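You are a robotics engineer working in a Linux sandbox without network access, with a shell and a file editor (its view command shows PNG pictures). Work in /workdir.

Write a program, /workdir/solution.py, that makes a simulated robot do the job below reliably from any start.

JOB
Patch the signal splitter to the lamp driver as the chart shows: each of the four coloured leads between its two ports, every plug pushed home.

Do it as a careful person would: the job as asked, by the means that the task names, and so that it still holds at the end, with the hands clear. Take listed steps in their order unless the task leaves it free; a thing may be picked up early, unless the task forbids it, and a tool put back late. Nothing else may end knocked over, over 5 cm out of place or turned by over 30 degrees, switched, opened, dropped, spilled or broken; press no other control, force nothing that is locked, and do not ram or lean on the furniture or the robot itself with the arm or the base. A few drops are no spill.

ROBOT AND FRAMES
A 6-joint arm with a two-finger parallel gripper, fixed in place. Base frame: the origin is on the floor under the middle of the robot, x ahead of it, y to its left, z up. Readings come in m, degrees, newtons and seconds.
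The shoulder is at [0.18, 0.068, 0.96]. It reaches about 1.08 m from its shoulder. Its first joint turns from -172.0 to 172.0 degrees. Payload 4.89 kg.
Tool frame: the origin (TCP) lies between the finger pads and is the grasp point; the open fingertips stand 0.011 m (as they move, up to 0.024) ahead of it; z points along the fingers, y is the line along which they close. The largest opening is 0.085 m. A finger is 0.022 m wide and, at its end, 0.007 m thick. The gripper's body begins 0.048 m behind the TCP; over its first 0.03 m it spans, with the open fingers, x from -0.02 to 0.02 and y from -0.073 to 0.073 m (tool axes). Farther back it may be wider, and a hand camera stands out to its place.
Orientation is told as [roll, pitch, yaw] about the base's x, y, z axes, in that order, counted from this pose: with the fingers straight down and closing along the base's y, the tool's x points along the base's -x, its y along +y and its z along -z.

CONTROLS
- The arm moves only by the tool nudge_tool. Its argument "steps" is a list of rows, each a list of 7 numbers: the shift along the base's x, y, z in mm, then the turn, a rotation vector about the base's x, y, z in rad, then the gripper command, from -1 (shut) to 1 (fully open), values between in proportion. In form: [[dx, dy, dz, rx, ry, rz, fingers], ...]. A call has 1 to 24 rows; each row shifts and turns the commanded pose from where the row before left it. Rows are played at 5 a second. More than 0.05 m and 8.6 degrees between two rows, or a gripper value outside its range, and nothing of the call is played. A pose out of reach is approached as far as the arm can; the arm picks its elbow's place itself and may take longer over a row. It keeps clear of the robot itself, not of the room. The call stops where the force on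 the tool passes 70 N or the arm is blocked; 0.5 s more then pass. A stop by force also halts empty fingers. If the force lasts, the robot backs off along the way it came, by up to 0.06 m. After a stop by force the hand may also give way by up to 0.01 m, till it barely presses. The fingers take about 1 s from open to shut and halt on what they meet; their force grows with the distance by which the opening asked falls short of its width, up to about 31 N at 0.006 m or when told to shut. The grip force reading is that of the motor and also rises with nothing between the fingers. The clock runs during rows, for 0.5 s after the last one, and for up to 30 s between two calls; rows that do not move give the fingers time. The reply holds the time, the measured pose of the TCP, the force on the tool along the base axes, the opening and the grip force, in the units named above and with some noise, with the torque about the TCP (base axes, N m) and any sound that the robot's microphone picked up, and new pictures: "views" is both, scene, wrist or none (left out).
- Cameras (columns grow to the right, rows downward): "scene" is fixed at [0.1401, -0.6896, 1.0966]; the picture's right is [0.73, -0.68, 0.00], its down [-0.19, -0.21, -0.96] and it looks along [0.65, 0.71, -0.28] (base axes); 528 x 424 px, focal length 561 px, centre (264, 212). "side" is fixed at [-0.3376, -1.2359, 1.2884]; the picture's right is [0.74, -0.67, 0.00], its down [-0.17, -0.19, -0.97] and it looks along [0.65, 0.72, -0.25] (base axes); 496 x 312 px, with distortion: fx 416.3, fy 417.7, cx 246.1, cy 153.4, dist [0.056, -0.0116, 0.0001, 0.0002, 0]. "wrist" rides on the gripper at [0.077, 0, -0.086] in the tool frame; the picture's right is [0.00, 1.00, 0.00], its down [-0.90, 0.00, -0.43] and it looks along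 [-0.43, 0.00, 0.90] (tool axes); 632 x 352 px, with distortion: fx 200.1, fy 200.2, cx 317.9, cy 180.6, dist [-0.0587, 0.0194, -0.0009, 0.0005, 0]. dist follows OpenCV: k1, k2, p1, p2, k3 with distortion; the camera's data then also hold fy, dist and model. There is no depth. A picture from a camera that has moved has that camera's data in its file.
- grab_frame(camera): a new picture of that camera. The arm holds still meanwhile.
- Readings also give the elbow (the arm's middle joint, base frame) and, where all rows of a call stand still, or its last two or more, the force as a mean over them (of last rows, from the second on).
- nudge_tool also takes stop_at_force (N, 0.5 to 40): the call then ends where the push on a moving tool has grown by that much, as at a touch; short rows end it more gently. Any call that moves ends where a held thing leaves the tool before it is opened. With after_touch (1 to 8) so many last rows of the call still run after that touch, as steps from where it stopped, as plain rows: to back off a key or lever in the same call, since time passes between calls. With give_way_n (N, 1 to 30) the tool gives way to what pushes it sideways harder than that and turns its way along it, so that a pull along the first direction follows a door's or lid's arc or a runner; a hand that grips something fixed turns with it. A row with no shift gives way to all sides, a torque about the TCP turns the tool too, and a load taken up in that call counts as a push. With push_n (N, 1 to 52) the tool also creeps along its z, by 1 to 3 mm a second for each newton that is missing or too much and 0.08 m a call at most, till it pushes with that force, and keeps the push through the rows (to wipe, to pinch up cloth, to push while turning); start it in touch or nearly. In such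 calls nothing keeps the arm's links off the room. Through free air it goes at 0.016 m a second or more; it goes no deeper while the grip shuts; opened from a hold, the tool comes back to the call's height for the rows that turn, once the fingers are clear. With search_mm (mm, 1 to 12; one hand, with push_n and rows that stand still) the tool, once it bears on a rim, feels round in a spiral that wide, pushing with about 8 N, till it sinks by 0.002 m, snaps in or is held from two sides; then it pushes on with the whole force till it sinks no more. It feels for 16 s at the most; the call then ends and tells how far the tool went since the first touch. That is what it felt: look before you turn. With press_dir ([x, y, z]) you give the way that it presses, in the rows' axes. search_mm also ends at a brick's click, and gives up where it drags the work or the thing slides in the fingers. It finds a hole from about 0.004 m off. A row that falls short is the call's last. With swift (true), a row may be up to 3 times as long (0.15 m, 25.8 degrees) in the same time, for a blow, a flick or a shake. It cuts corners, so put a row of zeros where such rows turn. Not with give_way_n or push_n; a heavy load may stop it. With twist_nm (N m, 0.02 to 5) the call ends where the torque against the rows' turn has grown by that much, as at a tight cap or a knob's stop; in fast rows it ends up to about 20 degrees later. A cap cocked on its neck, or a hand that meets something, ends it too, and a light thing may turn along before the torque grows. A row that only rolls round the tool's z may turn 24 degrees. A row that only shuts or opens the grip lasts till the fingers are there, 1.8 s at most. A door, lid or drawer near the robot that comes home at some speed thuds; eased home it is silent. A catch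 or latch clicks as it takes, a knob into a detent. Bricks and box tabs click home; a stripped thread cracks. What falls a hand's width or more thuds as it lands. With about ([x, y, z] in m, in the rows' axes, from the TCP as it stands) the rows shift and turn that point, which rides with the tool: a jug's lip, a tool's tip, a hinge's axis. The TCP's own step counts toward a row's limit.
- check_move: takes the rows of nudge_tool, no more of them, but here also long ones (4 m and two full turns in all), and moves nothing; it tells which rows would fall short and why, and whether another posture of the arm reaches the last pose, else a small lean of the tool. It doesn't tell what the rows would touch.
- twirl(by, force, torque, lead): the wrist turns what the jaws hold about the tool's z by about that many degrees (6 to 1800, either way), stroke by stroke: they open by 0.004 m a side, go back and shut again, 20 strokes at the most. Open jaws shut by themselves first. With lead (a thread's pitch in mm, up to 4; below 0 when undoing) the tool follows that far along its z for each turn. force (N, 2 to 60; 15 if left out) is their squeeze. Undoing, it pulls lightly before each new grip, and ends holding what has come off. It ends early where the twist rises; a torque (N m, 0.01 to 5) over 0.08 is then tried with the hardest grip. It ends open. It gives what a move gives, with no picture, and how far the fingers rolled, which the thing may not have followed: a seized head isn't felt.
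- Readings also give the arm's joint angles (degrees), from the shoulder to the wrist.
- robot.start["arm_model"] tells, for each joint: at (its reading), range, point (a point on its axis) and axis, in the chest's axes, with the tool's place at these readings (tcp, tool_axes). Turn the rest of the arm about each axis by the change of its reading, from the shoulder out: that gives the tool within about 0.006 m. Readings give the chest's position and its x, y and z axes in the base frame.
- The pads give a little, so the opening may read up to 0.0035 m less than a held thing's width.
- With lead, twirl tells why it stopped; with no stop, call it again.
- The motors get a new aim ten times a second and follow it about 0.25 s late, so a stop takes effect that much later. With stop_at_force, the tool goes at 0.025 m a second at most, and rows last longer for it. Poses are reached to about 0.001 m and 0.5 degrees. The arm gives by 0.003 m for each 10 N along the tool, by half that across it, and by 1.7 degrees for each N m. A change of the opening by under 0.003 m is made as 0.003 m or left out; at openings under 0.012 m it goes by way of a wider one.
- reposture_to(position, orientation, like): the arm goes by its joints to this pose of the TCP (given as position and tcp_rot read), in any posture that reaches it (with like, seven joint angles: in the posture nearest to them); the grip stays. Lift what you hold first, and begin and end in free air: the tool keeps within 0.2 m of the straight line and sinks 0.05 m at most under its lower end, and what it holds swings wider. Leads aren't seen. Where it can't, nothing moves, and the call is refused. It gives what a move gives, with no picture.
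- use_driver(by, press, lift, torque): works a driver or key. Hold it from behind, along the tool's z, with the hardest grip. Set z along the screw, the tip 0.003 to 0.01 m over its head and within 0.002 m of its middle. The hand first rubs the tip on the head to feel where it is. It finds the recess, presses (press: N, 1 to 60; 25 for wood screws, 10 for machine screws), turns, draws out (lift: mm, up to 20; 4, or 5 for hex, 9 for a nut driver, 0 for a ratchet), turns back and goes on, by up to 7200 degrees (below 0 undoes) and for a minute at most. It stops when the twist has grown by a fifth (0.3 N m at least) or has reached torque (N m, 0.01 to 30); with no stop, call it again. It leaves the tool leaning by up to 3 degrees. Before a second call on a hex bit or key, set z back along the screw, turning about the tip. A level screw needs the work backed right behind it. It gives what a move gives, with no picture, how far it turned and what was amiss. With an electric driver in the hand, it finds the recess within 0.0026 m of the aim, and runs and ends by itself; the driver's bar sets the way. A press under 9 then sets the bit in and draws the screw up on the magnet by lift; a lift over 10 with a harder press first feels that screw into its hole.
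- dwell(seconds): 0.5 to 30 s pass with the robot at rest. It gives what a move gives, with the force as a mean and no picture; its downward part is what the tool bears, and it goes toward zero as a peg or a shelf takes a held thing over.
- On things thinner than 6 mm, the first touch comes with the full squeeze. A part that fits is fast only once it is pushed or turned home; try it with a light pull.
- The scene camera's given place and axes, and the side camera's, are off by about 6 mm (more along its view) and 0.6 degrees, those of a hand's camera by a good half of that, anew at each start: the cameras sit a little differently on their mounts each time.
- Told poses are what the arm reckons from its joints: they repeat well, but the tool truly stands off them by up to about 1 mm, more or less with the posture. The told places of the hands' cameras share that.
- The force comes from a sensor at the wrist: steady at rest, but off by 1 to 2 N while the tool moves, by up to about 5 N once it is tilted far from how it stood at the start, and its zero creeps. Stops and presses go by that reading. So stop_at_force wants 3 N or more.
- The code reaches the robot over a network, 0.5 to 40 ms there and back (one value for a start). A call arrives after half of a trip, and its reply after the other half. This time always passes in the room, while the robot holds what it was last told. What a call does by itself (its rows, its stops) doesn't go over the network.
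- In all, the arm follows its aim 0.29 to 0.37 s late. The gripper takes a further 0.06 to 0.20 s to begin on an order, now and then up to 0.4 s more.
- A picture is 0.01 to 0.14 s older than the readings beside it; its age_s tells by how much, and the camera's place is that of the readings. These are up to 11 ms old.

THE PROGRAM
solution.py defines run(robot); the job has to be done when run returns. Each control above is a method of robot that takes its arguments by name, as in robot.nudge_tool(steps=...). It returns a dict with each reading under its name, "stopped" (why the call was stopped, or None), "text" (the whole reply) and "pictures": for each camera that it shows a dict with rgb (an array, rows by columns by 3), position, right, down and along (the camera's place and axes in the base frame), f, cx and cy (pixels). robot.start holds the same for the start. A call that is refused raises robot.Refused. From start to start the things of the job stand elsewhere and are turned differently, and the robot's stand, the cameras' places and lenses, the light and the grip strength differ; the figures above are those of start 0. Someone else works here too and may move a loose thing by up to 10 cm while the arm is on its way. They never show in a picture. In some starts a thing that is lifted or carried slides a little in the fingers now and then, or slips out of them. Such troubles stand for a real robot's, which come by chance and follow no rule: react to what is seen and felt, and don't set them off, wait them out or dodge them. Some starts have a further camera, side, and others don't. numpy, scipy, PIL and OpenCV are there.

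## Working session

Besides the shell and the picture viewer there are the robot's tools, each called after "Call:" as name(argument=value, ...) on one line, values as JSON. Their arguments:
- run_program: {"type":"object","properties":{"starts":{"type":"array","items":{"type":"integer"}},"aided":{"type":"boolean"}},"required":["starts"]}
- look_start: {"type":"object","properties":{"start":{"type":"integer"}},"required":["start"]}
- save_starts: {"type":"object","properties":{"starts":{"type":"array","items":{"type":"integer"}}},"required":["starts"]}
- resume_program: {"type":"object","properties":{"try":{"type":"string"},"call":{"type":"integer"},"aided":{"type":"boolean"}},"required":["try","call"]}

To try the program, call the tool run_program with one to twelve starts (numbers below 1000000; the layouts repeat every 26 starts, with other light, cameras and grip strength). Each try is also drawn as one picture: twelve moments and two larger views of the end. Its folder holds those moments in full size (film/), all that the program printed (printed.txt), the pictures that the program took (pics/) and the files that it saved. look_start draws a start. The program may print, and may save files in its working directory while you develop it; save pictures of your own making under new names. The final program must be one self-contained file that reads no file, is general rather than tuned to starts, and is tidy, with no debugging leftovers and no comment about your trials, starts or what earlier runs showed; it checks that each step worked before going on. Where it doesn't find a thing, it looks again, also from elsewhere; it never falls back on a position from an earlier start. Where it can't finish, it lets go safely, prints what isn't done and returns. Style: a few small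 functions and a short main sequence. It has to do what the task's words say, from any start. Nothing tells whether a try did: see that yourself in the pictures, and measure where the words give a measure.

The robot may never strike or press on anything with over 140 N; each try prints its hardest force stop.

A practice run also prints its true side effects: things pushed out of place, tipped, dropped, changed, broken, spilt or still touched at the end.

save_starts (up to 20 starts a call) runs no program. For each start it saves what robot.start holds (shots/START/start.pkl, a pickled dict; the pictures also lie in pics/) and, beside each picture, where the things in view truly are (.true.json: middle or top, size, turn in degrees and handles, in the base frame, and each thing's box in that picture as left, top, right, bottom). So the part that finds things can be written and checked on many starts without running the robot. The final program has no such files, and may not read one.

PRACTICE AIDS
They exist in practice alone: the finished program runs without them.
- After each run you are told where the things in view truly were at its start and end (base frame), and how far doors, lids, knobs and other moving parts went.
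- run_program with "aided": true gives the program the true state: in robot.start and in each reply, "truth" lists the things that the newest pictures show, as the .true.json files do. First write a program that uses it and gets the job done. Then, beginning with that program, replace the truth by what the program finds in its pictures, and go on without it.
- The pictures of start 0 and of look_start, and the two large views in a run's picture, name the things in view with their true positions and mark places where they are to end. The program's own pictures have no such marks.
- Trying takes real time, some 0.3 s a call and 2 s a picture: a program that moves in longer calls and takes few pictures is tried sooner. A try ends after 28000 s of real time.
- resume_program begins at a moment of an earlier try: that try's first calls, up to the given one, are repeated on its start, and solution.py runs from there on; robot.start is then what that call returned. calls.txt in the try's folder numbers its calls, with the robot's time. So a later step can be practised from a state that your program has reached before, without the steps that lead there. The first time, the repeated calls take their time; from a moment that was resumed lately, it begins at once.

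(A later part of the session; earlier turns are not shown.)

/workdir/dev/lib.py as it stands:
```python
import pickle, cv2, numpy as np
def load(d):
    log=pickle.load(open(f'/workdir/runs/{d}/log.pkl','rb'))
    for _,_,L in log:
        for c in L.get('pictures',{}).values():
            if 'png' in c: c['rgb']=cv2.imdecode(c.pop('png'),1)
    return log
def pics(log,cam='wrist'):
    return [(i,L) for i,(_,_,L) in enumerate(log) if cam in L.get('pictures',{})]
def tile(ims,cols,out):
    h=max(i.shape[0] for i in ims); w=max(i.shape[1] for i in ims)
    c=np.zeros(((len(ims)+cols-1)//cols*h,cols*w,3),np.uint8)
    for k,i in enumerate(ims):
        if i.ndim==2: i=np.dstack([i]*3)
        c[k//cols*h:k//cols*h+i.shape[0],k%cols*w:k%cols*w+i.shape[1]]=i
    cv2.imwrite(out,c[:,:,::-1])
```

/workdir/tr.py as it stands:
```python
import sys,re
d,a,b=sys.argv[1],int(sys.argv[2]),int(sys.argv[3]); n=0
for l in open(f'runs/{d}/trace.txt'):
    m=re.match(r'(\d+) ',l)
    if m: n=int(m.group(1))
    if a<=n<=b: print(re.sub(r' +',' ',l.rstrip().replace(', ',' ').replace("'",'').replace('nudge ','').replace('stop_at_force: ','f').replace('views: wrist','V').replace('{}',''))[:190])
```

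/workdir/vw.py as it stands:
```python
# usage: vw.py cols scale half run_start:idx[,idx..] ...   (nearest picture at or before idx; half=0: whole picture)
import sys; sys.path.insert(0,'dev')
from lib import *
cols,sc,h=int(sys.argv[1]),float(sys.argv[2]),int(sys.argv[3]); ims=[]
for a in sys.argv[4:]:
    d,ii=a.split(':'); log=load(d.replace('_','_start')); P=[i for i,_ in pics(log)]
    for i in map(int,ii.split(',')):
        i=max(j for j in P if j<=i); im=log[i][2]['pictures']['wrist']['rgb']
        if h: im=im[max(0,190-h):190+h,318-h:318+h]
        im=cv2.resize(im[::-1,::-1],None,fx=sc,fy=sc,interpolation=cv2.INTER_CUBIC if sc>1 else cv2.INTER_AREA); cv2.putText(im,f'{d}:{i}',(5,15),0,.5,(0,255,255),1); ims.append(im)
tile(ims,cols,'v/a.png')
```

```bash
cd /workdir; python3 tr.py 009_start6 136 146 | cut -c1-150; python3 tr.py 009_start11 135 145| cut -c1-150; python3 vw.py 2 1 0 009_6:135,144,152,154 009_11:134,143,153,156
```

```text
136 17 [ -94. -539.4 -164.7] g1.00 {V} -> 363.7 [0.6427 -0.3414 0.8409] [-0.1 -8.2 -90.3] [0.9 -0.1 0.4] [0.0 0.1 0.0] 0.0853 0.0
 # TAKE (blue 1) Spot(score=0.952470064163208 place=array([ 0.6431 -0.3207 0.7287]) yaw=270.0) (0.0 8)
137 5 [ 0.4 29.3 -15.2] g-0.39 -> 366.4 [0.6433 -0.3124 0.8263] [0.1 -7.9 -89.9] [0.7 -0.5 0.3] [0.03 0.08 0.02] 0.0256 0.1
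138 16 [ -0.2 0.3 -78.8] g-0.39 {f6} -> 370.3 [0.6433 -0.3124 0.7481] [0.1 -8.0 -89.9] [0.3 -0.6 0.8] [0.06 0.06 0.03] 0.0256 0.1
139 3 [0. 0. 0.] g-1.00 -> 372.0 [0.6433 -0.3123 0.7481] [0.1 -8.0 -89.9] [0.1 -0.4 0.8] [0.02 0.05 0.03] 0.0158 42.6
140 16 [ 0. 0. 77.6] g-1.00 {f9} -> 375.9 [0.6432 -0.3119 0.8264] [0.1 -8.0 -89.9] [0.4 0.1 -0.3] [-0.05 0.06 0.01] 0.0158 43.1
141 12 [0. 0. 0.] g-1.00 {f9} -> 379.0 [0.6437 -0.3121 0.8263] [-0.2 -7.9 -0.2] [0.3 0.0 -0.2] [-0.02 0.03 0.0] 0.0158 43.5
142 24 [98.5 63.8 -0.4] g-1.00 {f9} -> 384.6 [0.7417 -0.2473 0.8263] [-0.2 -7.9 -0.2] [-0.5 -0.5 0.2] [0.03 -0.02 0.05] 0.0158 42.9 thud
143 13 [53.4 34.5 -0.2] g-1.00 {f9} -> 387.9 [0.7946 -0.2124 0.8264] [-0.1 -8.1 0.1] [-0.7 -0.6 0.3] [0.04 -0.03 0.03] 0.0158 42.4
144 13 [ 1. -1.4 -52.7] g-1.00 {f9 V} -> 391.2 [0.7957 -0.2133 0.7738] [0.0 -8.0 0.1] [0.2 0.0 0.8] [-0.04 0.07 0.03] 0.0158 42.9
 # shift 1.89 -2.7
145 3 [11.7 -0.5 -0.1] g-1.00 -> 392.6 [0.8073 -0.2136 0.7734] [0.0 -8.0 0.1] [-0.5 -0.3 0.2] [0.01 -0.01 0.05] 0.0158 43.0
146 12 [23.1 -0.2 0.3] g-1.00 {f7} -> 395.7 [0.8295 -0.2135 0.7737] [0.1 -7.9 0.3] [-3.7 2.2 1.0] [-0.02 0.02 0.13] 0.0155 42.9
 # poke 0.0 0.0 [15.1 0.3 0. ]
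135 14 [ -87.5 131.2 -164.1] g1.00 {V} -> 367.2 [0.6494 0.3301 0.8414] [0.0 -8.0 90.2] [-0.4 -0.2 -0.1] [0.04 -0.02 0.0] 0.0852 0.1
 # TAKE (blue 0) Spot(score=0.9625031352043152 place=array([0.6495 0.3128 0.7287]) yaw=85.0) (0.0 8)
136 5 [ -0.7 -25.9 -15.7] g-0.39 -> 369.8 [0.6483 0.3038 0.826] [0.1 -8.0 85.0] [-0.3 0.5 -0.1] [-0.08 0.0 -0.01] 0.0264 0.2
137 16 [ 0.4 0.4 -78.5] g-0.39 {f6} -> 373.7 [0.6484 0.3042 0.7478] [0.1 -8.0 85.0] [-0.9 -0.2 0.6] [0.01 -0.11 -0.01] 0.0264 0.0
138 3 [0. 0. 0.] g-1.00 -> 375.4 [0.6484 0.3042 0.7479] [0.1 -8.0 85.0] [-0.8 -0.1 0.6] [-0.01 -0.1 -0.01] 0.0156 27.2
139 16 [ 0. 0. 77.8] g-1.00 {f9} -> 379.3 [0.6481 0.3042 0.8262] [0.1 -8.0 85.0] [-0.8 -0.1 -1.1] [0.0 -0.06 -0.01] 0.0156 26.9
140 11 [0. 0. 0.] g-1.00 {f9} -> 382.2 [0.6486 0.3042 0.8264] [-0.4 -8.1 0.0] [-0.6 -0.9 -0.4] [0.11 -0.09 0.0] 0.0159 26.7
141 24 [ 70.6 -94.3 -0.3] g-1.00 {f9} -> 387.7 [0.718 0.2103 0.8256] [-0.4 -8.0 0.1] [-1.1 0.5 -0.1] [-0.1 -0.1 -0.03] 0.0156 26.6
142 24 [ 70.6 -94.3 -0.3] g-1.00 {f9} -> 393.2 [0.7877 0.1171 0.8264] [0.3 -8.1 -0.1] [-1.0 0.2 0.2] [-0.02 -0.05 -0.03] 0.0156 26.5
143 2 [ 5.9 -7.9 -0. ] g-1.00 {f9} -> 394.3 [0.7937 0.1087 0.8263] [0.3 -8.1 -0.1] [-0.7 0.0 -0.4] [0.01 0.0 -0.02] 0.0156 26.4
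144 13 [ 2. -1.1 -52.9] g-1.00 {f9 V} -> 397.6 [0.7951 0.1082 0.7737] [-0.1 -7.9 0.0] [-0.2 -0.3 0.2] [0.03 0.03 0.02] 0.0156 26.9
 # shift 1.61 -1.7
145 3 [11.4 -0.6 -0.3] g-1.00 -> 398.9 [0.8075 0.1073 0.7732] [-0.2 -7.9 0.0] [-1.0 0.8 0.1] [-0.11 -0.02 -0.03] 0.0156 27.0
```

View /workdir/v/a.png

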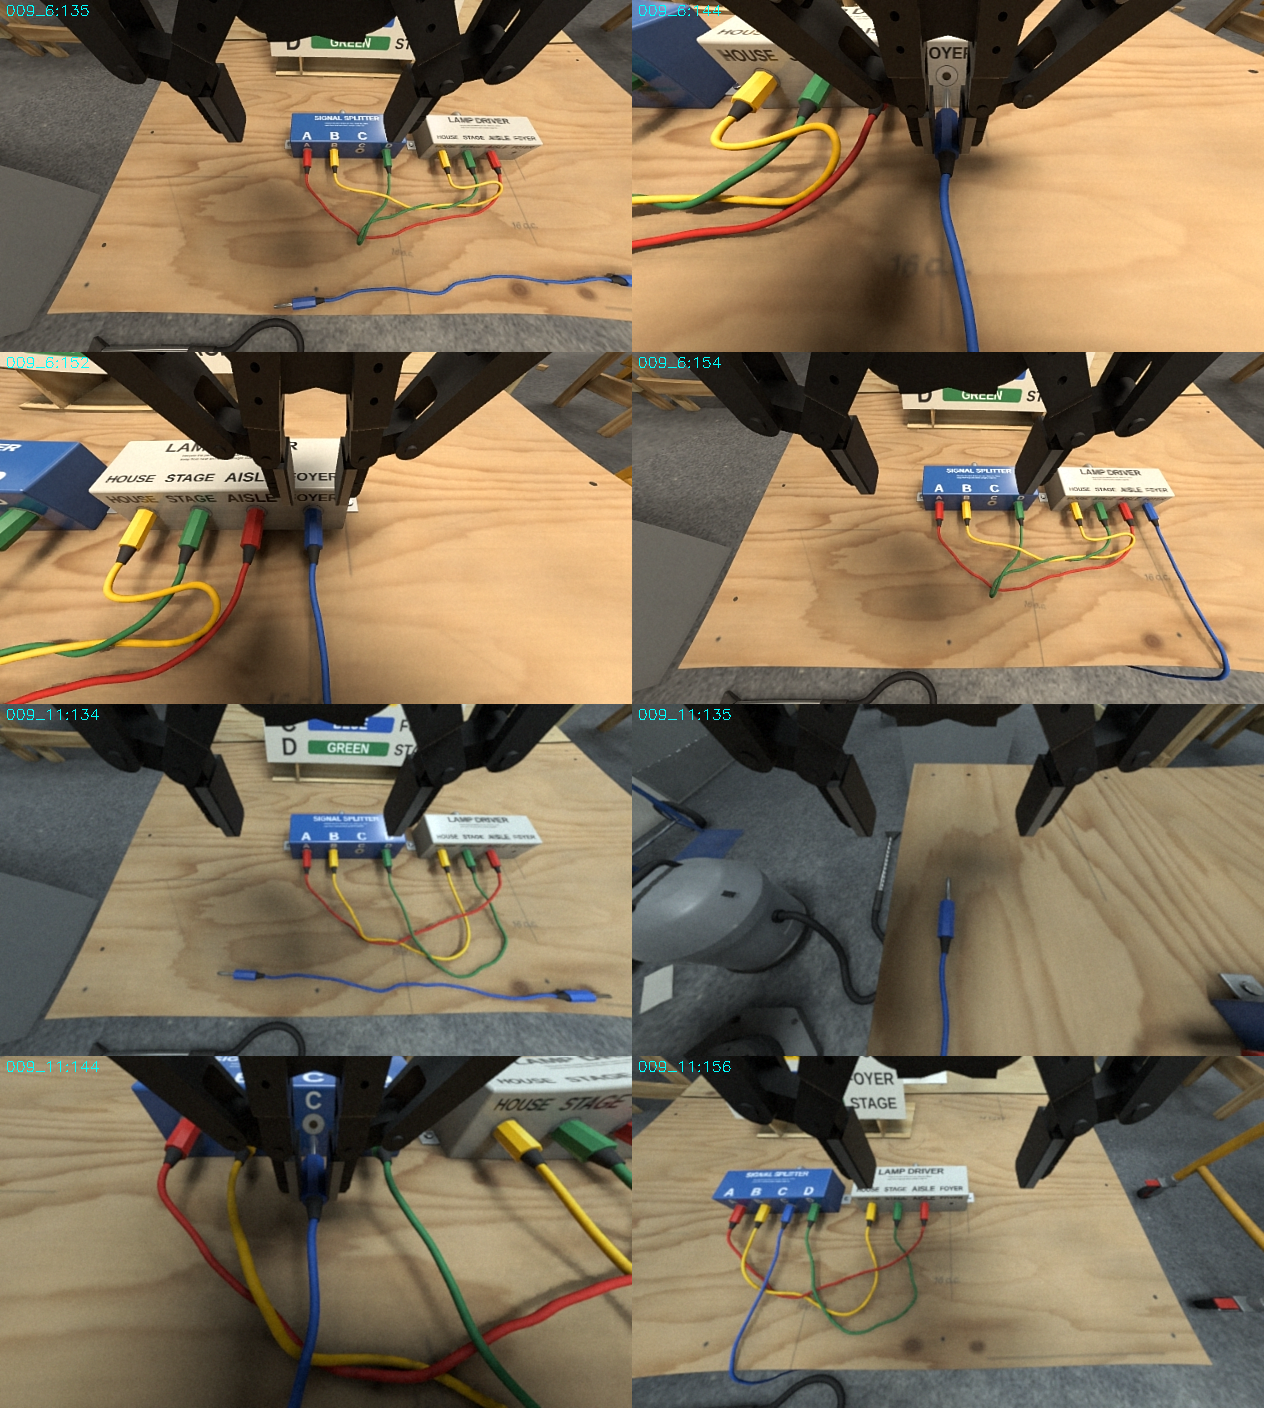

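```bash
cd /workdir && python3 vw.py 2 1 0 009_2:35,36 009_3:39,40 009_12:34,35 009_2:72,101; python3 tr.py 009_start2 72 80 | cut -c1-170;  python3 tr.py 009_start3 46 54 | cut -c1-170
```

```text
72 12 [ 156.1 263.7 -200.2] g1.00 {V} -> 211.1 [0.821 0.1938 0.8407] [0.2 -8.0 50.2] [-0.5 -0.3 0.7] [0.01 -0.05 0.0] 0.0851 0.2
 # TAKE (green 0) Spot(score=1.002605676651001 place=array([0.8099 0.1777 0.7274]) yaw=50.0) (0.0 8)
73 5 [-16.7 -22.7 -16.3] g-0.39 -> 213.6 [0.8043 0.1706 0.8253] [-0.1 -8.1 49.8] [0.0 0.3 0.6] [-0.05 0.01 0.01] 0.026 0.0
74 16 [ 0. 0.5 -79.1] g-0.39 {f6} -> 217.4 [0.8048 0.1706 0.7467] [-0.1 -8.1 49.9] [-0.4 0.2 0.9] [-0.05 -0.04 0.01] 0.026 0.1
75 3 [0. 0. 0.] g-1.00 -> 219.1 [0.8048 0.1706 0.7468] [-0.1 -8.1 49.9] [-0.3 0.1 0.8] [-0.04 -0.05 0.01] 0.0161 27.0
76 16 [ 0. 0. 77.6] g-1.00 {f9} -> 220.8 [0.8042 0.1707 0.7644] [-0.1 -7.9 49.8] [0.1 -0.2 -0.3] [0.04 0.01 0.01] 0.0156 26.0 stopped in row 6: the force on the tool chan
 # TROUBLE (green 0) the lead caught on something
77 10 [-45.5 -0. 0. ] g-1.00 {f9} -> 223.4 [0.7589 0.1709 0.7635] [-0.1 -8.0 50.0] [0.1 0.2 0.2] [-0.01 0.0 0.0] 0.0156 26.8
78 3 [ 0. 0. -14.1] g-1.00 {f5} -> 224.6 [0.7589 0.171 0.7495] [-0.1 -8.0 50.0] [-0.4 0.1 0.0] [0.0 -0.07 0.01] 0.0156 26.4
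79 3 [0. 0. 0.] g-0.39 -> 226.2 [0.7589 0.171 0.7495] [-0.1 -8.0 50.0] [-0.2 -0.1 0.3] [0.0 -0.04 0.01] 0.0255 0.1
80 4 [ 0. 0. 74.9] g-0.39 -> 227.7 [0.7591 0.1708 0.8242] [-0.1 -8.0 50.0] [-0.4 0.4 0.1] [-0.06 -0.05 -0.02] 0.0255 0.0
46 11 [ 219.1 -183.9 -200.9] g1.00 {V} -> 140.7 [0.8344 -0.4043 0.8412] [0.2 -8.2 -69.9] [0.7 0.9 0.9] [-0.12 0.11 -0.01] 0.0851 0.1
 # TAKE (yellow 1) Spot(score=0.9555509090423584 place=array([ 0.829 -0.3844 0.728 ]) yaw=295.0) (3.3268755657501954 0)
47 7 [-13.3 22.8 -16.2] g-0.39 -> 143.7 [0.8217 -0.3815 0.8254] [14.8 0.0 -65.0] [0.4 -1.2 0.7] [0.16 0.06 0.04] 0.0259 0.0
48 16 [ -0.6 0. -75.6] g-0.39 {f6} -> 147.5 [0.8218 -0.3813 0.7502] [14.8 0.0 -65.0] [0.1 -0.8 1.0] [0.1 0.01 0.02] 0.0259 0.2
49 3 [0. 0. 0.] g-1.00 -> 149.3 [0.8217 -0.3813 0.7502] [15.3 0.0 -65.0] [0.5 -1.1 1.1] [0.13 0.08 0.04] 0.0157 42.3
50 15 [ 0. 0. 74.8] g-1.00 {f9} -> 152.9 [0.8216 -0.3811 0.8254] [15.3 0.0 -65.0] [-0.2 -0.4 0.6] [0.05 -0.03 -0.01] 0.0157 42.9
51 9 [0. 0. 0.] g-1.00 {f9} -> 155.4 [0.8217 -0.3813 0.8249] [-0.2 0.3 0.1] [1.1 0.1 -0.4] [0.0 0.15 -0.02] 0.0157 43.0
52 24 [-36.2 112. 0. ] g-1.00 {f9} -> 160.8 [0.786 -0.2686 0.8255] [-0.2 0.3 0.0] [0.7 -0.2 0.3] [0.02 0.07 0.02] 0.0157 43.0
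53 24 [-36.2 112. 0. ] g-1.00 {f9} -> 163.1 [0.7721 -0.2269 0.8253] [0.0 -0.2 0.0] [0.4 -0.2 0.0] [0.03 0.05 0.0] 0.0 32.1 stopped in row 10: the held thing left the tool
 # TROUBLE (yellow 1) the lead slipped from the fingers
54 3 [0. 0. 0.] g-0.39 -> 164.7 [0.7721 -0.2269 0.8252] [0.0 -0.2 0.0] [-0.1 -0.2 0.0] [0.02 -0.02 0.01] 0.0259 0.1
```

View /workdir/v/a.png

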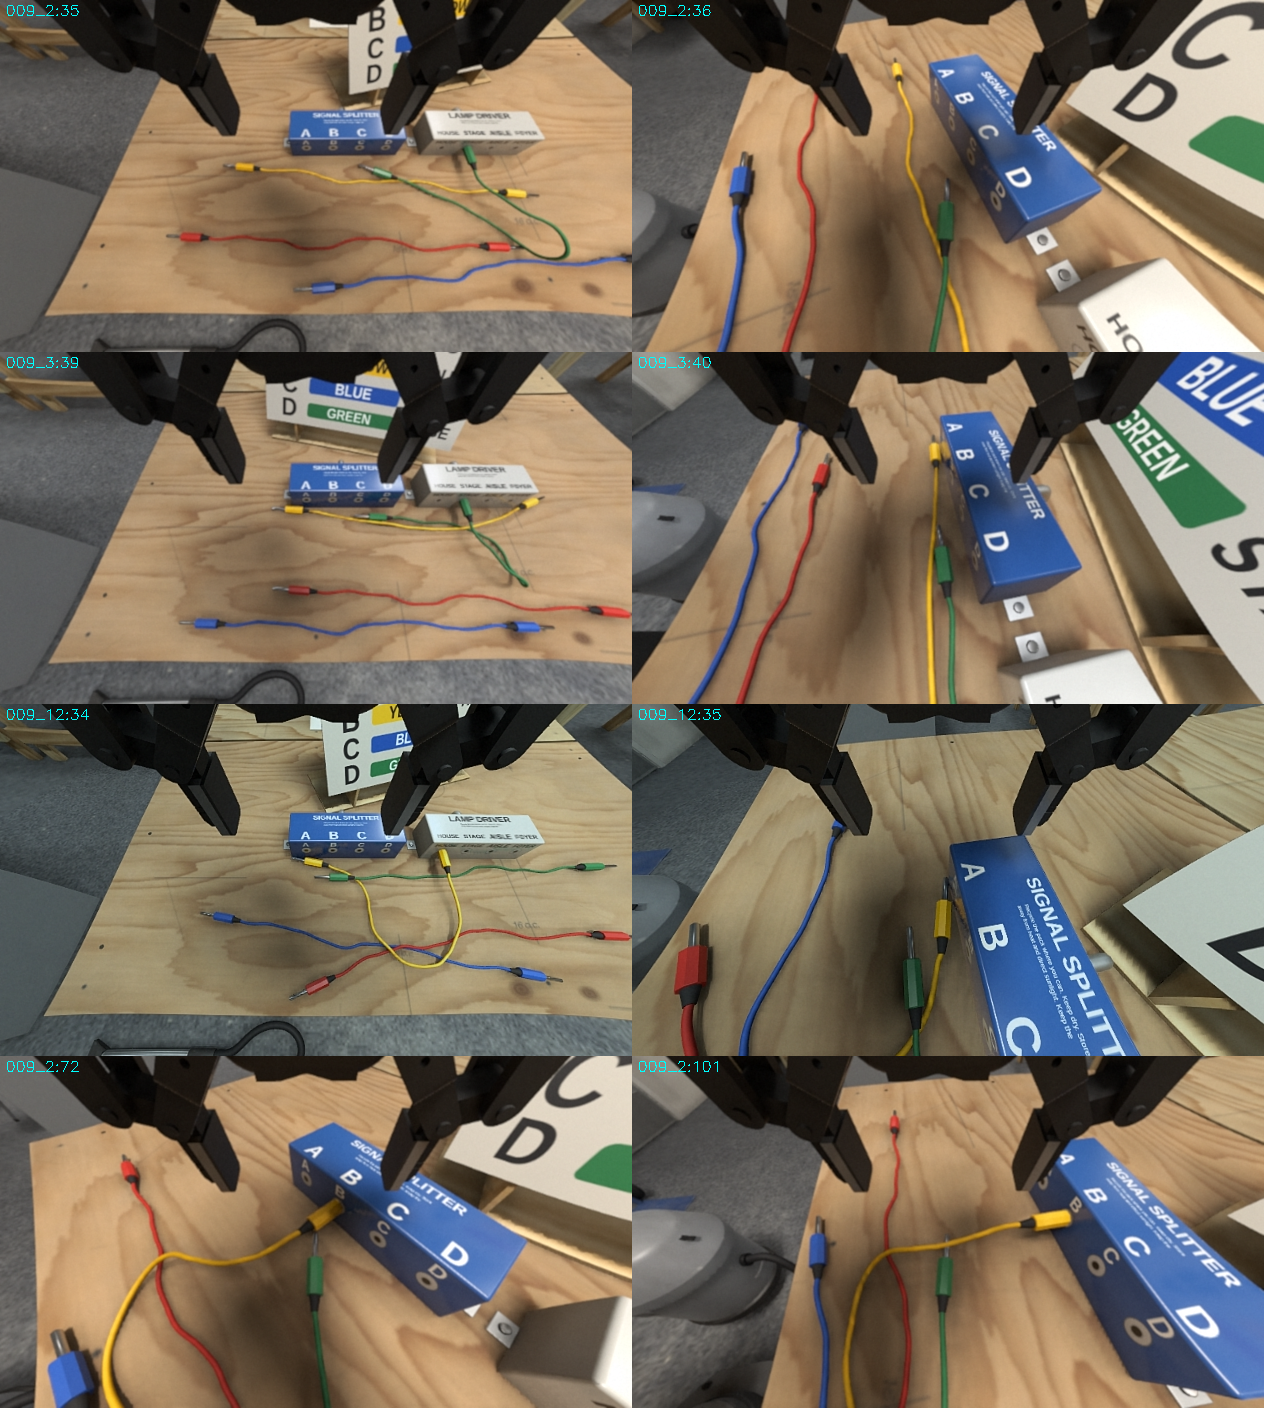

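```bash
cd /workdir; cat build.sh; wc -l dev/p*.py dev/log.py; cat dev/p1.py
```

```text
#!/bin/sh
cat dev/p1.py dev/p2.py dev/p3.py dev/p4.py dev/log.py > solution.py && python3 -m py_compile solution.py
  276 dev/p1.py
  103 dev/p2.py
  124 dev/p3.py
  294 dev/p4.py
   28 dev/log.py
  825 total
import collections
import functools
import itertools

import cv2
import numpy as np
from scipy import ndimage
from scipy.optimize import least_squares, linear_sum_assignment
from scipy.spatial.transform import Rotation

UP = np.array([0.0, 0.0, 1.0])
TOOL_DOWN = np.diag([-1.0, 1.0, -1.0])
CAMERA_IN_TOOL = np.array([0.077, 0.0, -0.086])
TIP_LENGTH, WRIST_LENGTH, WRIST_REACH = 0.024, 0.242, 0.905
FULL_OPENING, PLUG_OPENING = 0.085, 0.026
CARRY_HEIGHT = 0.105
FEEL_PATTERN = 0.001 * np.array([(0, 0), (0, -3.5), (0, 3.5), (0, -7), (0, 7), (3, -1.7), (-3, -1.7), (3, 1.7), (-3, 1.7)])
PORT_PITCH, PORT_HEIGHT = 0.052, 0.0335
PLUG_RADIUS, BARREL_LENGTH, PIN_LENGTH = 0.008, 0.038, 0.030
BOX_WIDTH, BOX_DEPTH, BOX_HEIGHT, BOX_SPACING = 0.216, 0.066, 0.060, 0.270
# Places for a first look, as (ahead, to the left, up) from the arm's first joint.
OVERVIEWS = [(0.49, 0.0, 0.06), (0.44, 0.08, 0.12), (0.52, -0.08, 0.04), (0.36, 0.0, 0.16)]
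# Looks at the bench, as (back from the ports, to either side, distance, slope).
SCANS = [(0.13, 0.2, 0.38, 12), (0.08, 0.28, 0.36, 4), (0.16, 0.12, 0.42, 18)]
# Tints as (log red/green, log green/blue), counted from the tint of the bench's wood.
TINTS = {"red": (0.8, -0.1), "yellow": (0.0, 0.8), "green": (-0.68, 0.13), "blue": (-0.54, -0.76)}
PLAIN_TINTS = [(0.0, 0.0), (-0.17, -0.25), (0.1, 0.08)]


class Trouble(Exception):
    """A step did not work."""


def heading(yaw):
    """The level unit vector at this yaw (degrees)."""
    return np.array([np.cos(np.radians(yaw)), np.sin(np.radians(yaw)), 0.0])


def yaw_of(vector):
    return np.degrees(np.arctan2(vector[1], vector[0]))


def attitude(yaw, lean=0.0, roll=0.0):
    """Tool axes facing yaw; lean swings the fingers ahead, roll swings them to the left."""
    return Rotation.from_euler("yxz", [-lean, roll, yaw], degrees=True).as_matrix() @ TOOL_DOWN


class View:
    """A picture of the hand camera with its geometry; mount corrects the camera's told pose."""

    def __init__(self, picture, mount=np.zeros(6)):
        self.picture, self.rgb = picture, picture["rgb"]
        told = np.array([picture["right"], picture["down"], picture["along"]])
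        self.axes = Rotation.from_rotvec(mount[3:]).as_matrix() @ told
        self.eye = np.array(picture["position"]) + mount[:3] @ told
        self.focal = np.array([picture["f"], picture.get("fy", picture["f"])])
        self.centre = np.array([picture["cx"], picture["cy"]])
        self.dist = np.array(picture.get("dist", np.zeros(5)), float)

    def project(self, points):
        q = (np.asarray(points) - self.eye) @ self.axes.T
        depth = np.maximum(q[..., 2], 1e-3)
        x, y = q[..., 0] / depth, q[..., 1] / depth
        k1, k2, p1, p2, k3 = self.dist
        r = np.minimum(x * x + y * y, 9.0)
        s = 1 + r * (k1 + r * (k2 + r * k3))
        bent = [x * s + 2 * p1 * x * y + p2 * (r + 2 * x * x), y * s + p1 * (r + 2 * y * y) + 2 * p2 * x * y]
        return np.stack(bent, -1) * self.focal + self.centre

    def rays(self, pixels):
        flat = (np.reshape(pixels, (-1, 1, 2)) - self.centre) / self.focal
        flat = cv2.undistortPointsIter(flat, np.eye(3), self.dist, None, None, (3, 30, 1e-9))[:, 0]
        rays = np.c_[flat, np.ones(len(flat))] @ self.axes
        return rays / np.linalg.norm(rays, axis=1, keepdims=True)

    def sample(self, image, points):
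        """What the image holds at a grid of places."""
        pixels = self.project(points).astype(np.float32)
        return cv2.remap(image, pixels[..., 0], pixels[..., 1], cv2.INTER_LINEAR)

    def grey(self):
        return self.rgb.astype(np.float32).mean(2)

    def layers(self):
        """How much each pixel looks like each lead's colour, like wood, and like black."""
        logs = np.log(cv2.GaussianBlur(self.rgb.astype(np.float32), (0, 0), 0.6) + 14)
        tint = logs[..., :2] - logs[..., 1:]
        wooden = (np.abs(tint - (0.2, 0.28)) < 0.17).all(2) & (self.grey > 60)
        if wooden.sum() < 500:
            raise Trouble("the bench is not in view")
        tint -= np.median(tint[wooden], 0)
        far = np.array([np.linalg.norm(tint - t, axis=2) for t in [*TINTS.values(), *PLAIN_TINTS]])
        layers = {name: np.clip(0.5 + 1.5 * (np.delete(far, k, 0).min(0) - far[k]), 0, 1)
                  for k, name in enumerate(TINTS)}
        layers["wood"] = far[4] < 0.16
        layers["black"] = np.clip(2 - 3.3 * self.grey / np.median(self.grey[wooden]), 0, 1)
        layers["black"] *= 1 - sum(layers[name] for name in TINTS).clip(0, 1)
        return {name: layer.astype(np.float32) for name, layer in layers.items()}


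def grid(middle, across, down, size, step):
    """Places on a plane, laid out like the pixels of a picture of size (width, height) in m."""
    u, v = (np.arange(-round(s / 2 / step), round(s / 2 / step) + 1) * step for s in size)
    return middle + u[None, :, None] * across + v[:, None, None] * down


class Arm:
    """Moves to absolute poses and keeps the latest readings."""

    def __init__(self, robot):
        self.robot, self.reply = robot, robot.start
        self.opening, self.mount, self.snapped = FULL_OPENING, np.zeros(6), False
        self.pivot = robot.start["chest position"] + np.dot(robot.start["arm_model"]["point"][0],
                                                            robot.start["chest axes"])

    @property
    def place(self):
        return np.array(self.reply["position"])

    @property
    def axes(self):
        return Rotation.from_euler("xyz", self.reply["tcp_rot"], degrees=True).as_matrix() @ TOOL_DOWN

    @property
    def holding(self):
        return self.opening == 0 and self.reply["grip_width"] > 0.0015

    def overreach(self, place, axes):
        """The level shift by which a pose lies beyond the arm's reach."""
        out = (place - WRIST_LENGTH * axes[:, 2] - self.pivot) * (1, 1, 0)
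        return out * max(0.0, 1 - WRIST_REACH / np.linalg.norm(out))

    def play(self, rows, **options):
        """Play rows of shift (m) and turn (rad); false if they were stopped."""
        fingers = 2 * self.opening / FULL_OPENING - 1
        steps = [[*(1000 * float(v) for v in r[:3]), *map(float, r[3:]), fingers] for r in rows]
        while steps:
            now, steps = steps[:24], steps[24:]
            extra = {k: v for k, v in options.items() if k != "views" or not steps}
            self.reply = self.robot.nudge_tool(steps=now, **extra)
            self.snapped |= "snap" in str(self.reply.get("heard"))
            if self.reply["stopped"]:
                return False
        return True

    def shift(self, by, turn=np.zeros(3), step=0.04, rest=0, **options):
        count = int(max(np.linalg.norm(by) / step, np.linalg.norm(turn) / 0.14)) + 1
        return self.play([np.r_[by, turn] / count] * count + [np.zeros(6)] * rest, **options)

    def move(self, place, axes=None, **options):
        """Go straight to a pose, turning the way round that the wrist allows."""
        axes = self.axes if axes is None else axes
        start, goal = (yaw_of(p - self.pivot) + (yaw_of(a[:, 1]) - yaw_of(p - self.pivot) + 90) % 360 - 180
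                       for p, a in ((self.place, self.axes), (place, axes)))
        if abs(goal - start) > 150:
            self.move((self.place + place) / 2, attitude((start + goal) / 2))
        return self.shift(place - self.place, Rotation.from_matrix(axes @ self.axes.T).as_rotvec(), **options)

    def fingers(self, opening):
        """Open or shut the fingers, and tell the width that they have then."""
        self.opening = opening
        self.play([np.zeros(6)] * 3)
        return self.reply["grip_width"]

    def view(self):
        picture = self.reply.get("pictures", {}).get("wrist")
        return View(picture or self.robot.grab_frame(camera="wrist")["pictures"]["wrist"], self.mount)

    def look(self, target, distance, yaw, slope):
        """A picture of the target, taken facing yaw and slope degrees off straight down."""
        axes = attitude(self.turnable(target, yaw), slope - 12)
        sight = heading(yaw) * np.sin(np.radians(slope)) - UP * np.cos(np.radians(slope))
        place = target - distance * sight - axes @ CAMERA_IN_TOOL
        self.move(place - self.overreach(place, axes), axes, rest=2, views="wrist")
        return self.view()

    def turnable(self, place, yaw):
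        """The nearest yaw that the wrist can take at a place."""
        bearing = yaw_of(place - self.pivot)
        return bearing + np.clip((yaw - bearing + 180) % 360 - 180, -168, 168)


class Box:
    """A box with a row of four ports: the row's middle and the yaw at which a plug goes in."""

    def __init__(self, middle, yaw):
        self.middle, self.yaw = np.array(middle), yaw
        self.inward, self.right = heading(yaw), heading(yaw - 90)
        self.ports = self.middle + np.outer(np.arange(4) - 1.5, self.right) * PORT_PITCH


def blobs(mask, gap, core):
    """Pixel lists (column, row) of a mask's thick patches, the largest first."""
    closed = cv2.morphologyEx(mask.astype(np.uint8), cv2.MORPH_CLOSE, np.ones(gap))
    labels, _ = ndimage.label(ndimage.binary_opening(closed, np.ones((core, core))))
    sizes = np.bincount(labels.ravel())[1:]
    return [np.argwhere(labels == k + 1)[:, ::-1] for k in np.argsort(-sizes)[:5] if sizes[k] > 100]


def guess_splitter(views):
    """Where the lines of sight to the largest blue thing meet."""
    patches = [blobs(view.layers["blue"] > 0.15, (5, 21), 11) for view in views]
    if not all(patches):
        raise Trouble("the splitter is not in view")
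    sights = [view.rays(found[0].mean(0))[0] for view, found in zip(views, patches)]
    across = [np.eye(3) - np.outer(sight, sight) for sight in sights]
    point = np.linalg.solve(sum(across), sum(a @ view.eye for a, view in zip(across, views)))
    distance = np.linalg.norm(point - views[0].eye)
    width = np.ptp(patches[0][0][:, 0]) * distance / views[0].focal[0]
    if np.linalg.norm(across[0] @ (point - views[0].eye)) > 0.02 or not 0.8 < width / BOX_WIDTH < 1.7:
        raise Trouble("the splitter was not found")
    return Box(point - (0.02, 0, 0.015), 0.0)


def hole_map(view, box, middle, size, step):
    """Places on the box's face, and how much each looks like a dark hole in a light ring."""
    places = grid(middle, box.right, -UP, size, step)
    face = view.sample(view.grey, places)
    radius = np.linalg.norm(grid(np.zeros(3), box.right, UP, (0.016, 0.016), step), axis=2)
    pattern = np.clip((radius - 0.0025) / 0.0025, 0, 1).astype(np.float32)
    score = cv2.matchTemplate(face, pattern, cv2.TM_CCOEFF_NORMED, mask=(radius <= 0.008).astype(np.float32))
    rim = len(pattern) // 2
    return places[rim:-rim, rim:-rim], np.nan_to_num(score, nan=0, posinf=0, neginf=0)


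def find_box(view, guess):
    """The level row of four evenly spaced holes near the guess, or None."""
    places, score = hole_map(view, guess, guess.middle, (0.32, 0.16), 0.001)
    peaks = (score == ndimage.maximum_filter(score, 9)) & (score > 0.5)
    order = np.argsort(-score[peaks])[:40]
    rays, scores = places[peaks][order] - view.eye, score[peaks][order]
    level, best = rays / -rays[:, 2:], (2.6, None)
    for i, j in itertools.permutations(range(len(level)), 2):
        span = level[j] - level[i]
        if span @ guess.right < 0.9 * np.linalg.norm(span):
            continue
        spots = view.eye + level * 3 * PORT_PITCH / np.linalg.norm(span)
        box = Box((spots[i] + spots[j]) / 2, yaw_of(span) + 90)
        gaps = np.linalg.norm(spots[None] - box.ports[:, None], axis=2)
        total = scores[gaps.argmin(1)].sum()
        if gaps.min(1).max() < 0.004 and np.linalg.norm(box.middle - guess.middle) < 0.09 and total > best[0]:
            best = total, box
    return best[1]


def hole_pixel(view, box, port):
    """Where exactly a port shows in the picture, or None if it doesn't."""
    places, score = hole_map(view, box, port, (0.03, 0.03), 0.0005)
    i, j = np.unravel_index(score.argmax(), score.shape)
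    if score[i, j] < 0.75 or not (0 < i < len(score) - 1 and 0 < j < len(score) - 1):
        return None
    weights = np.maximum(score - score[i, j] + 0.15, 0)
    return view.project(np.tensordot(weights, places, 2) / weights.sum())


def calibrate(views, boxes):
    """Fit the boxes and the camera's mount together to the holes seen from all sides."""
    def unpack(x):
        return [Box(x[k:k + 3], x[k + 3]) for k in (6, 10)]

    def misfit(x):
        fitted, posed = unpack(x), [View(view.picture, x[:6]) for view in views]
        errors = [(posed[v].project(fitted[b].ports[k]) - pixel) / 0.25 for v, b, k, pixel in seen]
        return np.r_[np.ravel(errors), x[:3] / 0.003, x[3:6] / 0.006]

    x = np.r_[np.zeros(6), boxes[0].middle, boxes[0].yaw, boxes[1].middle, boxes[1].yaw]
    for _ in range(3):
        seen = [(v, b, k, hole_pixel(View(view.picture, x[:6]), box, box.ports[k]))
                for v, view in enumerate(views) for b, box in enumerate(unpack(x)) for k in range(4)]
        seen = [s for s in seen if s[3] is not None]
        if min(sum(s[1] == b for s in seen) for b in (0, 1)) < 8:
            raise Trouble("the ports were not seen well enough")
        x = least_squares(misfit, x, loss="soft_l1", x_scale=np.r_[[0.001] * 9, 1, [0.001] * 3, 1]).x
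    return unpack(x), x[:6]
```

```bash
cd /workdir; cat dev/p2.py dev/p3.py
```

```text
def word_shape(patch):
    """The ink of a patch (ink high), cut to its bounds and brought to a standard size."""
    ink = np.clip((patch - np.median(patch)) / (np.percentile(patch, 98) - np.median(patch) + 1), 0, 1)
    rows, columns = np.nonzero(ink > 0.45)
    if len(rows) < 10:
        raise Trouble("a label is blank")
    (top, foot), (left, right) = (np.percentile(v, [0.5, 99.5]).astype(int) for v in (rows, columns))
    shape = cv2.resize(ink[top:foot + 1, left:right + 1], (60, 16), interpolation=cv2.INTER_AREA)
    shape = cv2.GaussianBlur(shape, (0, 0), 1.2)
    return (shape - shape.mean()).ravel() / (shape.std() * shape.size ** 0.5 + 1e-6)


def port_labels(view, box, ink):
    """The labels over a box's ports; ink is 1 for light print and -1 for dark."""
    patches = [grid(port + 0.0178 * UP, box.right, -UP, (0.05, 0.0145), 0.0005) for port in box.ports]
    return np.array([word_shape(ink * view.sample(view.grey, patch)) for patch in patches])


def chart_bars(view, box):
    """The chart's colours from the top down, and the map from (along a bar, row) to the face's plane."""
    def bar_ends(pixels):
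        rays = view.rays(pixels)
        hits = view.eye + rays * ((box.middle - view.eye) @ box.inward / (rays @ box.inward))[:, None]
        flat = (hits - box.middle) @ np.array([box.right, -UP]).T
        along = np.linalg.eigh(np.cov(flat.T))[1][:, 1]
        reach = np.percentile((flat - flat.mean(0)) @ (along * np.sign(along[0])), [1, 99])
        return flat.mean(0) + np.outer(reach, along * np.sign(along[0]))

    found = [[(name, bar_ends(b)) for b in blobs(view.layers[name] > 0.3, (1, 27), 3)] for name in TINTS]
    model, best = np.array([(x, row) for row in range(4) for x in (0, 1)], float), (0.12, None, None)
    for bars in itertools.product(*found):
        bars = sorted(bars, key=lambda bar: bar[1][:, 1].mean())
        ends = np.vstack([bar[1] for bar in bars])
        lengths = np.linalg.norm(ends[1::2] - ends[::2], axis=1)
        if ends[:, 1].max() < 0 and lengths.max() < 1.3 * lengths.min():
            mapping = cv2.findHomography(model, ends)[0]
            error = np.abs(cv2.perspectiveTransform(model[None], mapping)[0] - ends).max() / lengths.mean()
            if error < best[0] and np.ptp(ends[:, 1]) < 2 * lengths.mean():
                best = error, [bar[0] for bar in bars], mapping
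    if best[1] is None:
        raise Trouble("the chart was not found")
    return best[1:]


def read_chart(view, box, labels):
    """For each colour, the numbers of its splitter port and its driver port."""
    colours, mapping = chart_bars(view, box)
    columns = []
    for names, (left, right) in zip(labels, [(-0.4, -0.06), (1.05, 1.78)]):
        words = []
        for row in range(4):
            patch = np.dstack(np.meshgrid(np.arange(left, right, 0.008), row + np.linspace(-0.47, 0.47, 34)))
            flat = cv2.perspectiveTransform(patch, mapping)
            words.append(word_shape(-view.sample(view.grey, box.middle + flat @ np.array([box.right, -UP]))))
        likeness = np.array(words) @ names.T
        ranked = sorted((likeness[range(4), order].sum(), order) for order in itertools.permutations(range(4)))
        if ranked[-1][0] < 2.0 or ranked[-1][0] - ranked[-2][0] < 0.15:
            raise Trouble("the chart could not be read")
        columns.append(ranked[-1][1])
    return dict(zip(colours, zip(*columns)))


def find_boxes(arm, attempt):
    """Find and measure both boxes; gives them with the labels of their ports."""
    ahead, aside, height = OVERVIEWS[attempt]
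    views = []
    for y in sorted((aside - 0.1, aside + 0.1), key=lambda y: abs(y - arm.place[1])):
        arm.move(arm.pivot + (ahead, y, height), attitude(0, 35), rest=2, views="wrist")
        views.append(arm.view())
    guess, boxes, views = guess_splitter(views), [], []
    for name in ("splitter", "driver"):
        views.append(arm.look(guess.middle, 0.25, guess.yaw, 58))
        boxes.append(find_box(views[-1], guess))
        if boxes[-1] is None:
            raise Trouble(f"the ports of the {name} were not found")
        guess = Box(boxes[0].middle + boxes[0].right * BOX_SPACING, boxes[0].yaw)
    close = []
    for box, side in zip(boxes[::-1], (1, -1)):
        views.append(arm.look(box.middle, 0.24, box.yaw + 40 * side, 50))
        views.append(arm.look(box.middle, 0.20, box.yaw, 70))
        close.insert(0, views[-1])
        arm.move(box.middle - 0.07 * box.inward + 0.07 * UP, attitude(box.yaw, 10), rest=2, views="wrist")
        views += [arm.view(), arm.look(box.middle, 0.24, box.yaw - 40 * side, 50)]
    boxes, arm.mount = calibrate(views, boxes)
    return boxes, [port_labels(View(view.picture, arm.mount), box, ink)
                   for view, box, ink in zip(close, boxes, (1, -1))]


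def survey(arm):
    """The bench, and the port that each (colour, box number) is to be plugged into."""
    for attempt in range(len(OVERVIEWS)):
        try:
            boxes, labels = find_boxes(arm, attempt)
            bench = Bench(boxes)
            place = bench.middle - 0.2 * bench.inward - OVERVIEWS[attempt][1] * bench.right + 0.33 * UP
            arm.move(place, attitude(bench.yaw, 55), rest=2, views="wrist")
            chart = read_chart(arm.view(), boxes[0], labels)
            return bench, {(colour, side): boxes[side].ports[chart[colour][side]] for colour in chart for side in (0, 1)}
        except Trouble as trouble:
            print(f"Looking again: {trouble}.")
    raise Trouble("the boxes and the chart could not be made out")


class Solid:
    """An upright block on the bench: the middle of its foot, its yaw, and its length, width and height."""

    def __init__(self, foot, yaw, size):
        self.size = np.array(size)
        self.axes = np.array([heading(yaw), heading(yaw + 90), UP])
        self.corners = foot + np.array([*itertools.product((-0.5, 0.5), (-0.5, 0.5), (0, 1))]) * size @ self.axes

    def gap(self, points):
        """How far points are from it."""
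        outside = np.abs((points - self.corners.mean(0)) @ self.axes.T) - self.size / 2
        return np.linalg.norm(np.maximum(outside, 0), axis=-1)


class Bench:
    """The two boxes, the top they stand on, and the plugs that sit in them by (colour, box number)."""

    def __init__(self, boxes):
        self.boxes, self.seated = boxes, {}
        self.middle = (boxes[0].middle + boxes[1].middle) / 2 - PORT_HEIGHT * UP
        self.yaw = (boxes[0].yaw + boxes[1].yaw) / 2
        self.inward, self.right = heading(self.yaw), heading(self.yaw - 90)

    def raised(self, place, height):
        """The place at this height over the bench."""
        return np.r_[place[:2], self.middle[2] + height]

    def solids(self):
        """The boxes and the seated plugs."""
        cases = [Solid(self.raised(box.middle + box.inward * BOX_DEPTH / 2, 0), box.yaw,
                       (BOX_DEPTH, BOX_WIDTH, BOX_HEIGHT)) for box in self.boxes]
        return cases + [Solid(port - self.inward * 0.024 - 0.009 * UP, self.yaw, (0.052, 0.02, 0.018))
                        for port in self.seated.values()]

    def clearance(self, points):
        """How far points keep from the solids and from the room behind the boxes, where the chart stands."""
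        behind = Solid(self.middle + self.inward * 0.255, self.yaw, (0.4, 0.66, 0.33))
        return min(solid.gap(points).min() for solid in self.solids() + [behind])


@functools.cache
def plug_patterns(step):
    """For each yaw, the patterns of a plug's barrel, its cord and its black collar."""
    places, patterns = grid(np.zeros(3), heading(0), heading(90), (0.096, 0.096), step), []
    for yaw in range(0, 360, round(step * 5000)):
        along, across = places @ heading(yaw), np.abs(places @ heading(yaw + 90))

        def patch(back, front, half):
            inside = np.minimum(np.minimum(along - back, front - along), half - across)
            return np.clip(0.5 + inside / step, 0, 1).astype(np.float32)

        barrel = patch(-0.019, 0.019, 0.008)
        halo = patch(-0.029, 0.029, 0.014) - barrel
        collar = patch(-0.031, -0.02, 0.0045) - patch(0.02, 0.031, 0.0045)
        cord = patch(-0.045, -0.033, 0.005) - patch(0.033, 0.045, 0.005)
        patterns.append((yaw, barrel / barrel.sum() - halo / halo.sum(),
                         0.3 * cord / np.abs(cord).sum(), 0.3 * collar / np.abs(collar).sum()))
    return patterns


Spot = collections.namedtuple("Spot", "score place yaw")


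class Plan:
    """A picture redrawn as a map of what lies on the bench."""

    def __init__(self, view, bench, middle, size, step):
        self.places = grid(bench.raised(middle, PLUG_RADIUS), heading(0), heading(90), size, step)
        self.step, seen = step, np.ones_like(view.grey)
        for solid in bench.solids():
            cv2.fillConvexPoly(seen, cv2.convexHull(view.project(solid.corners).round().astype(np.int32)), 0)
        self.layers = {name: view.sample(layer * seen, self.places) for name, layer in view.layers.items()}
        self.on_bench = cv2.blur(self.layers["wood"], (round(0.08 / step),) * 2) > 0.1

    def thick(self, colour):
        """A colour's layer without its cords."""
        disc = cv2.getStructuringElement(cv2.MORPH_ELLIPSE, (round(0.0045 / self.step) * 2 + 1,) * 2)
        return cv2.morphologyEx(self.layers[colour], cv2.MORPH_OPEN, disc)

    def plugs(self, colour):
        """The likeliest loose plugs of a colour, the best first: the barrel's middle and the way the pin points."""
        layers = self.thick(colour), self.layers[colour], self.layers["black"]
        best, yaws = np.zeros(self.on_bench.shape), np.zeros(self.on_bench.shape)
        for yaw, *patterns in plug_patterns(self.step):
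            score = sum(cv2.filter2D(layer, -1, pattern) for layer, pattern in zip(layers, patterns))
            yaws[score > best], best = yaw, np.maximum(best, score)
        peaks = (best == ndimage.maximum_filter(best, round(0.024 / self.step))) & (best > 0.35) & self.on_bench
        return sorted(map(Spot, best[peaks], self.places[peaks], yaws[peaks]), key=lambda plug: -plug.score)

    def cord(self, colour):
        """Spots along the plain stretches of a lead's cord."""
        points = self.places[(self.layers[colour] - self.thick(colour) > 0.35) & self.on_bench]
        left, spots = points, []
        while len(left):
            near = points[np.linalg.norm(points - left[0], axis=1) < 0.014]
            left = left[np.linalg.norm(left - left[0], axis=1) > 0.008]
            spread, axes = np.linalg.eigh(np.cov(near[:, :2].T, bias=True))
            if spread[0] < 0.003 ** 2 and spread[1] > 0.006 ** 2:
                spots.append(Spot(1.0, near.mean(0), yaw_of(axes[:, 1])))
        return spots

    def cover(self, names, middle, yaw, size):
        """The area (square mm) that these layers cover within a rectangle."""
        cells = (grid(middle, heading(yaw), heading(yaw + 90), size, 0.001) - self.places[0, 0]) / self.step
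        return sum(ndimage.map_coordinates(self.layers[name], [cells[..., 1], cells[..., 0]], order=1).sum()
                   for name in names)

    def litter(self, colour, middle, yaw, size):
        return self.cover([name for name in TINTS if name != colour], middle, yaw, size)


def plug_shift(view, colour, middle, ahead):
    """How far ahead of middle a plug's barrel is, told by the black collar behind it; None if that doesn't show."""
    along, shifts = np.arange(-0.037, -0.009, 0.0005), np.arange(-0.032, 0.016, 0.0005)
    top = np.interp(along, [-0.031, -0.0191, -0.019], [0.003, 0.0055, PLUG_RADIUS])
    collar = (along > -0.031) & (along < -0.019)
    places = middle + (shifts[:, None] + along)[..., None] * ahead + top[:, None] * UP
    darkness = view.layers["black"] - view.layers[colour]
    lines = [view.sample(darkness, places + side * np.cross(ahead, UP)) for side in (-0.0015, 0, 0.0015)]
    score = np.max([line[:, collar].mean(1) - line[:, ~collar].mean(1) for line in lines], 0)
    NOTE('shift', round(float(score.max()), 2), round(shifts[score > score.max() - 0.04].mean() * 1000, 1))
    return shifts[score > score.max() - 0.04].mean() if score.max() > 0.8 else None
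```

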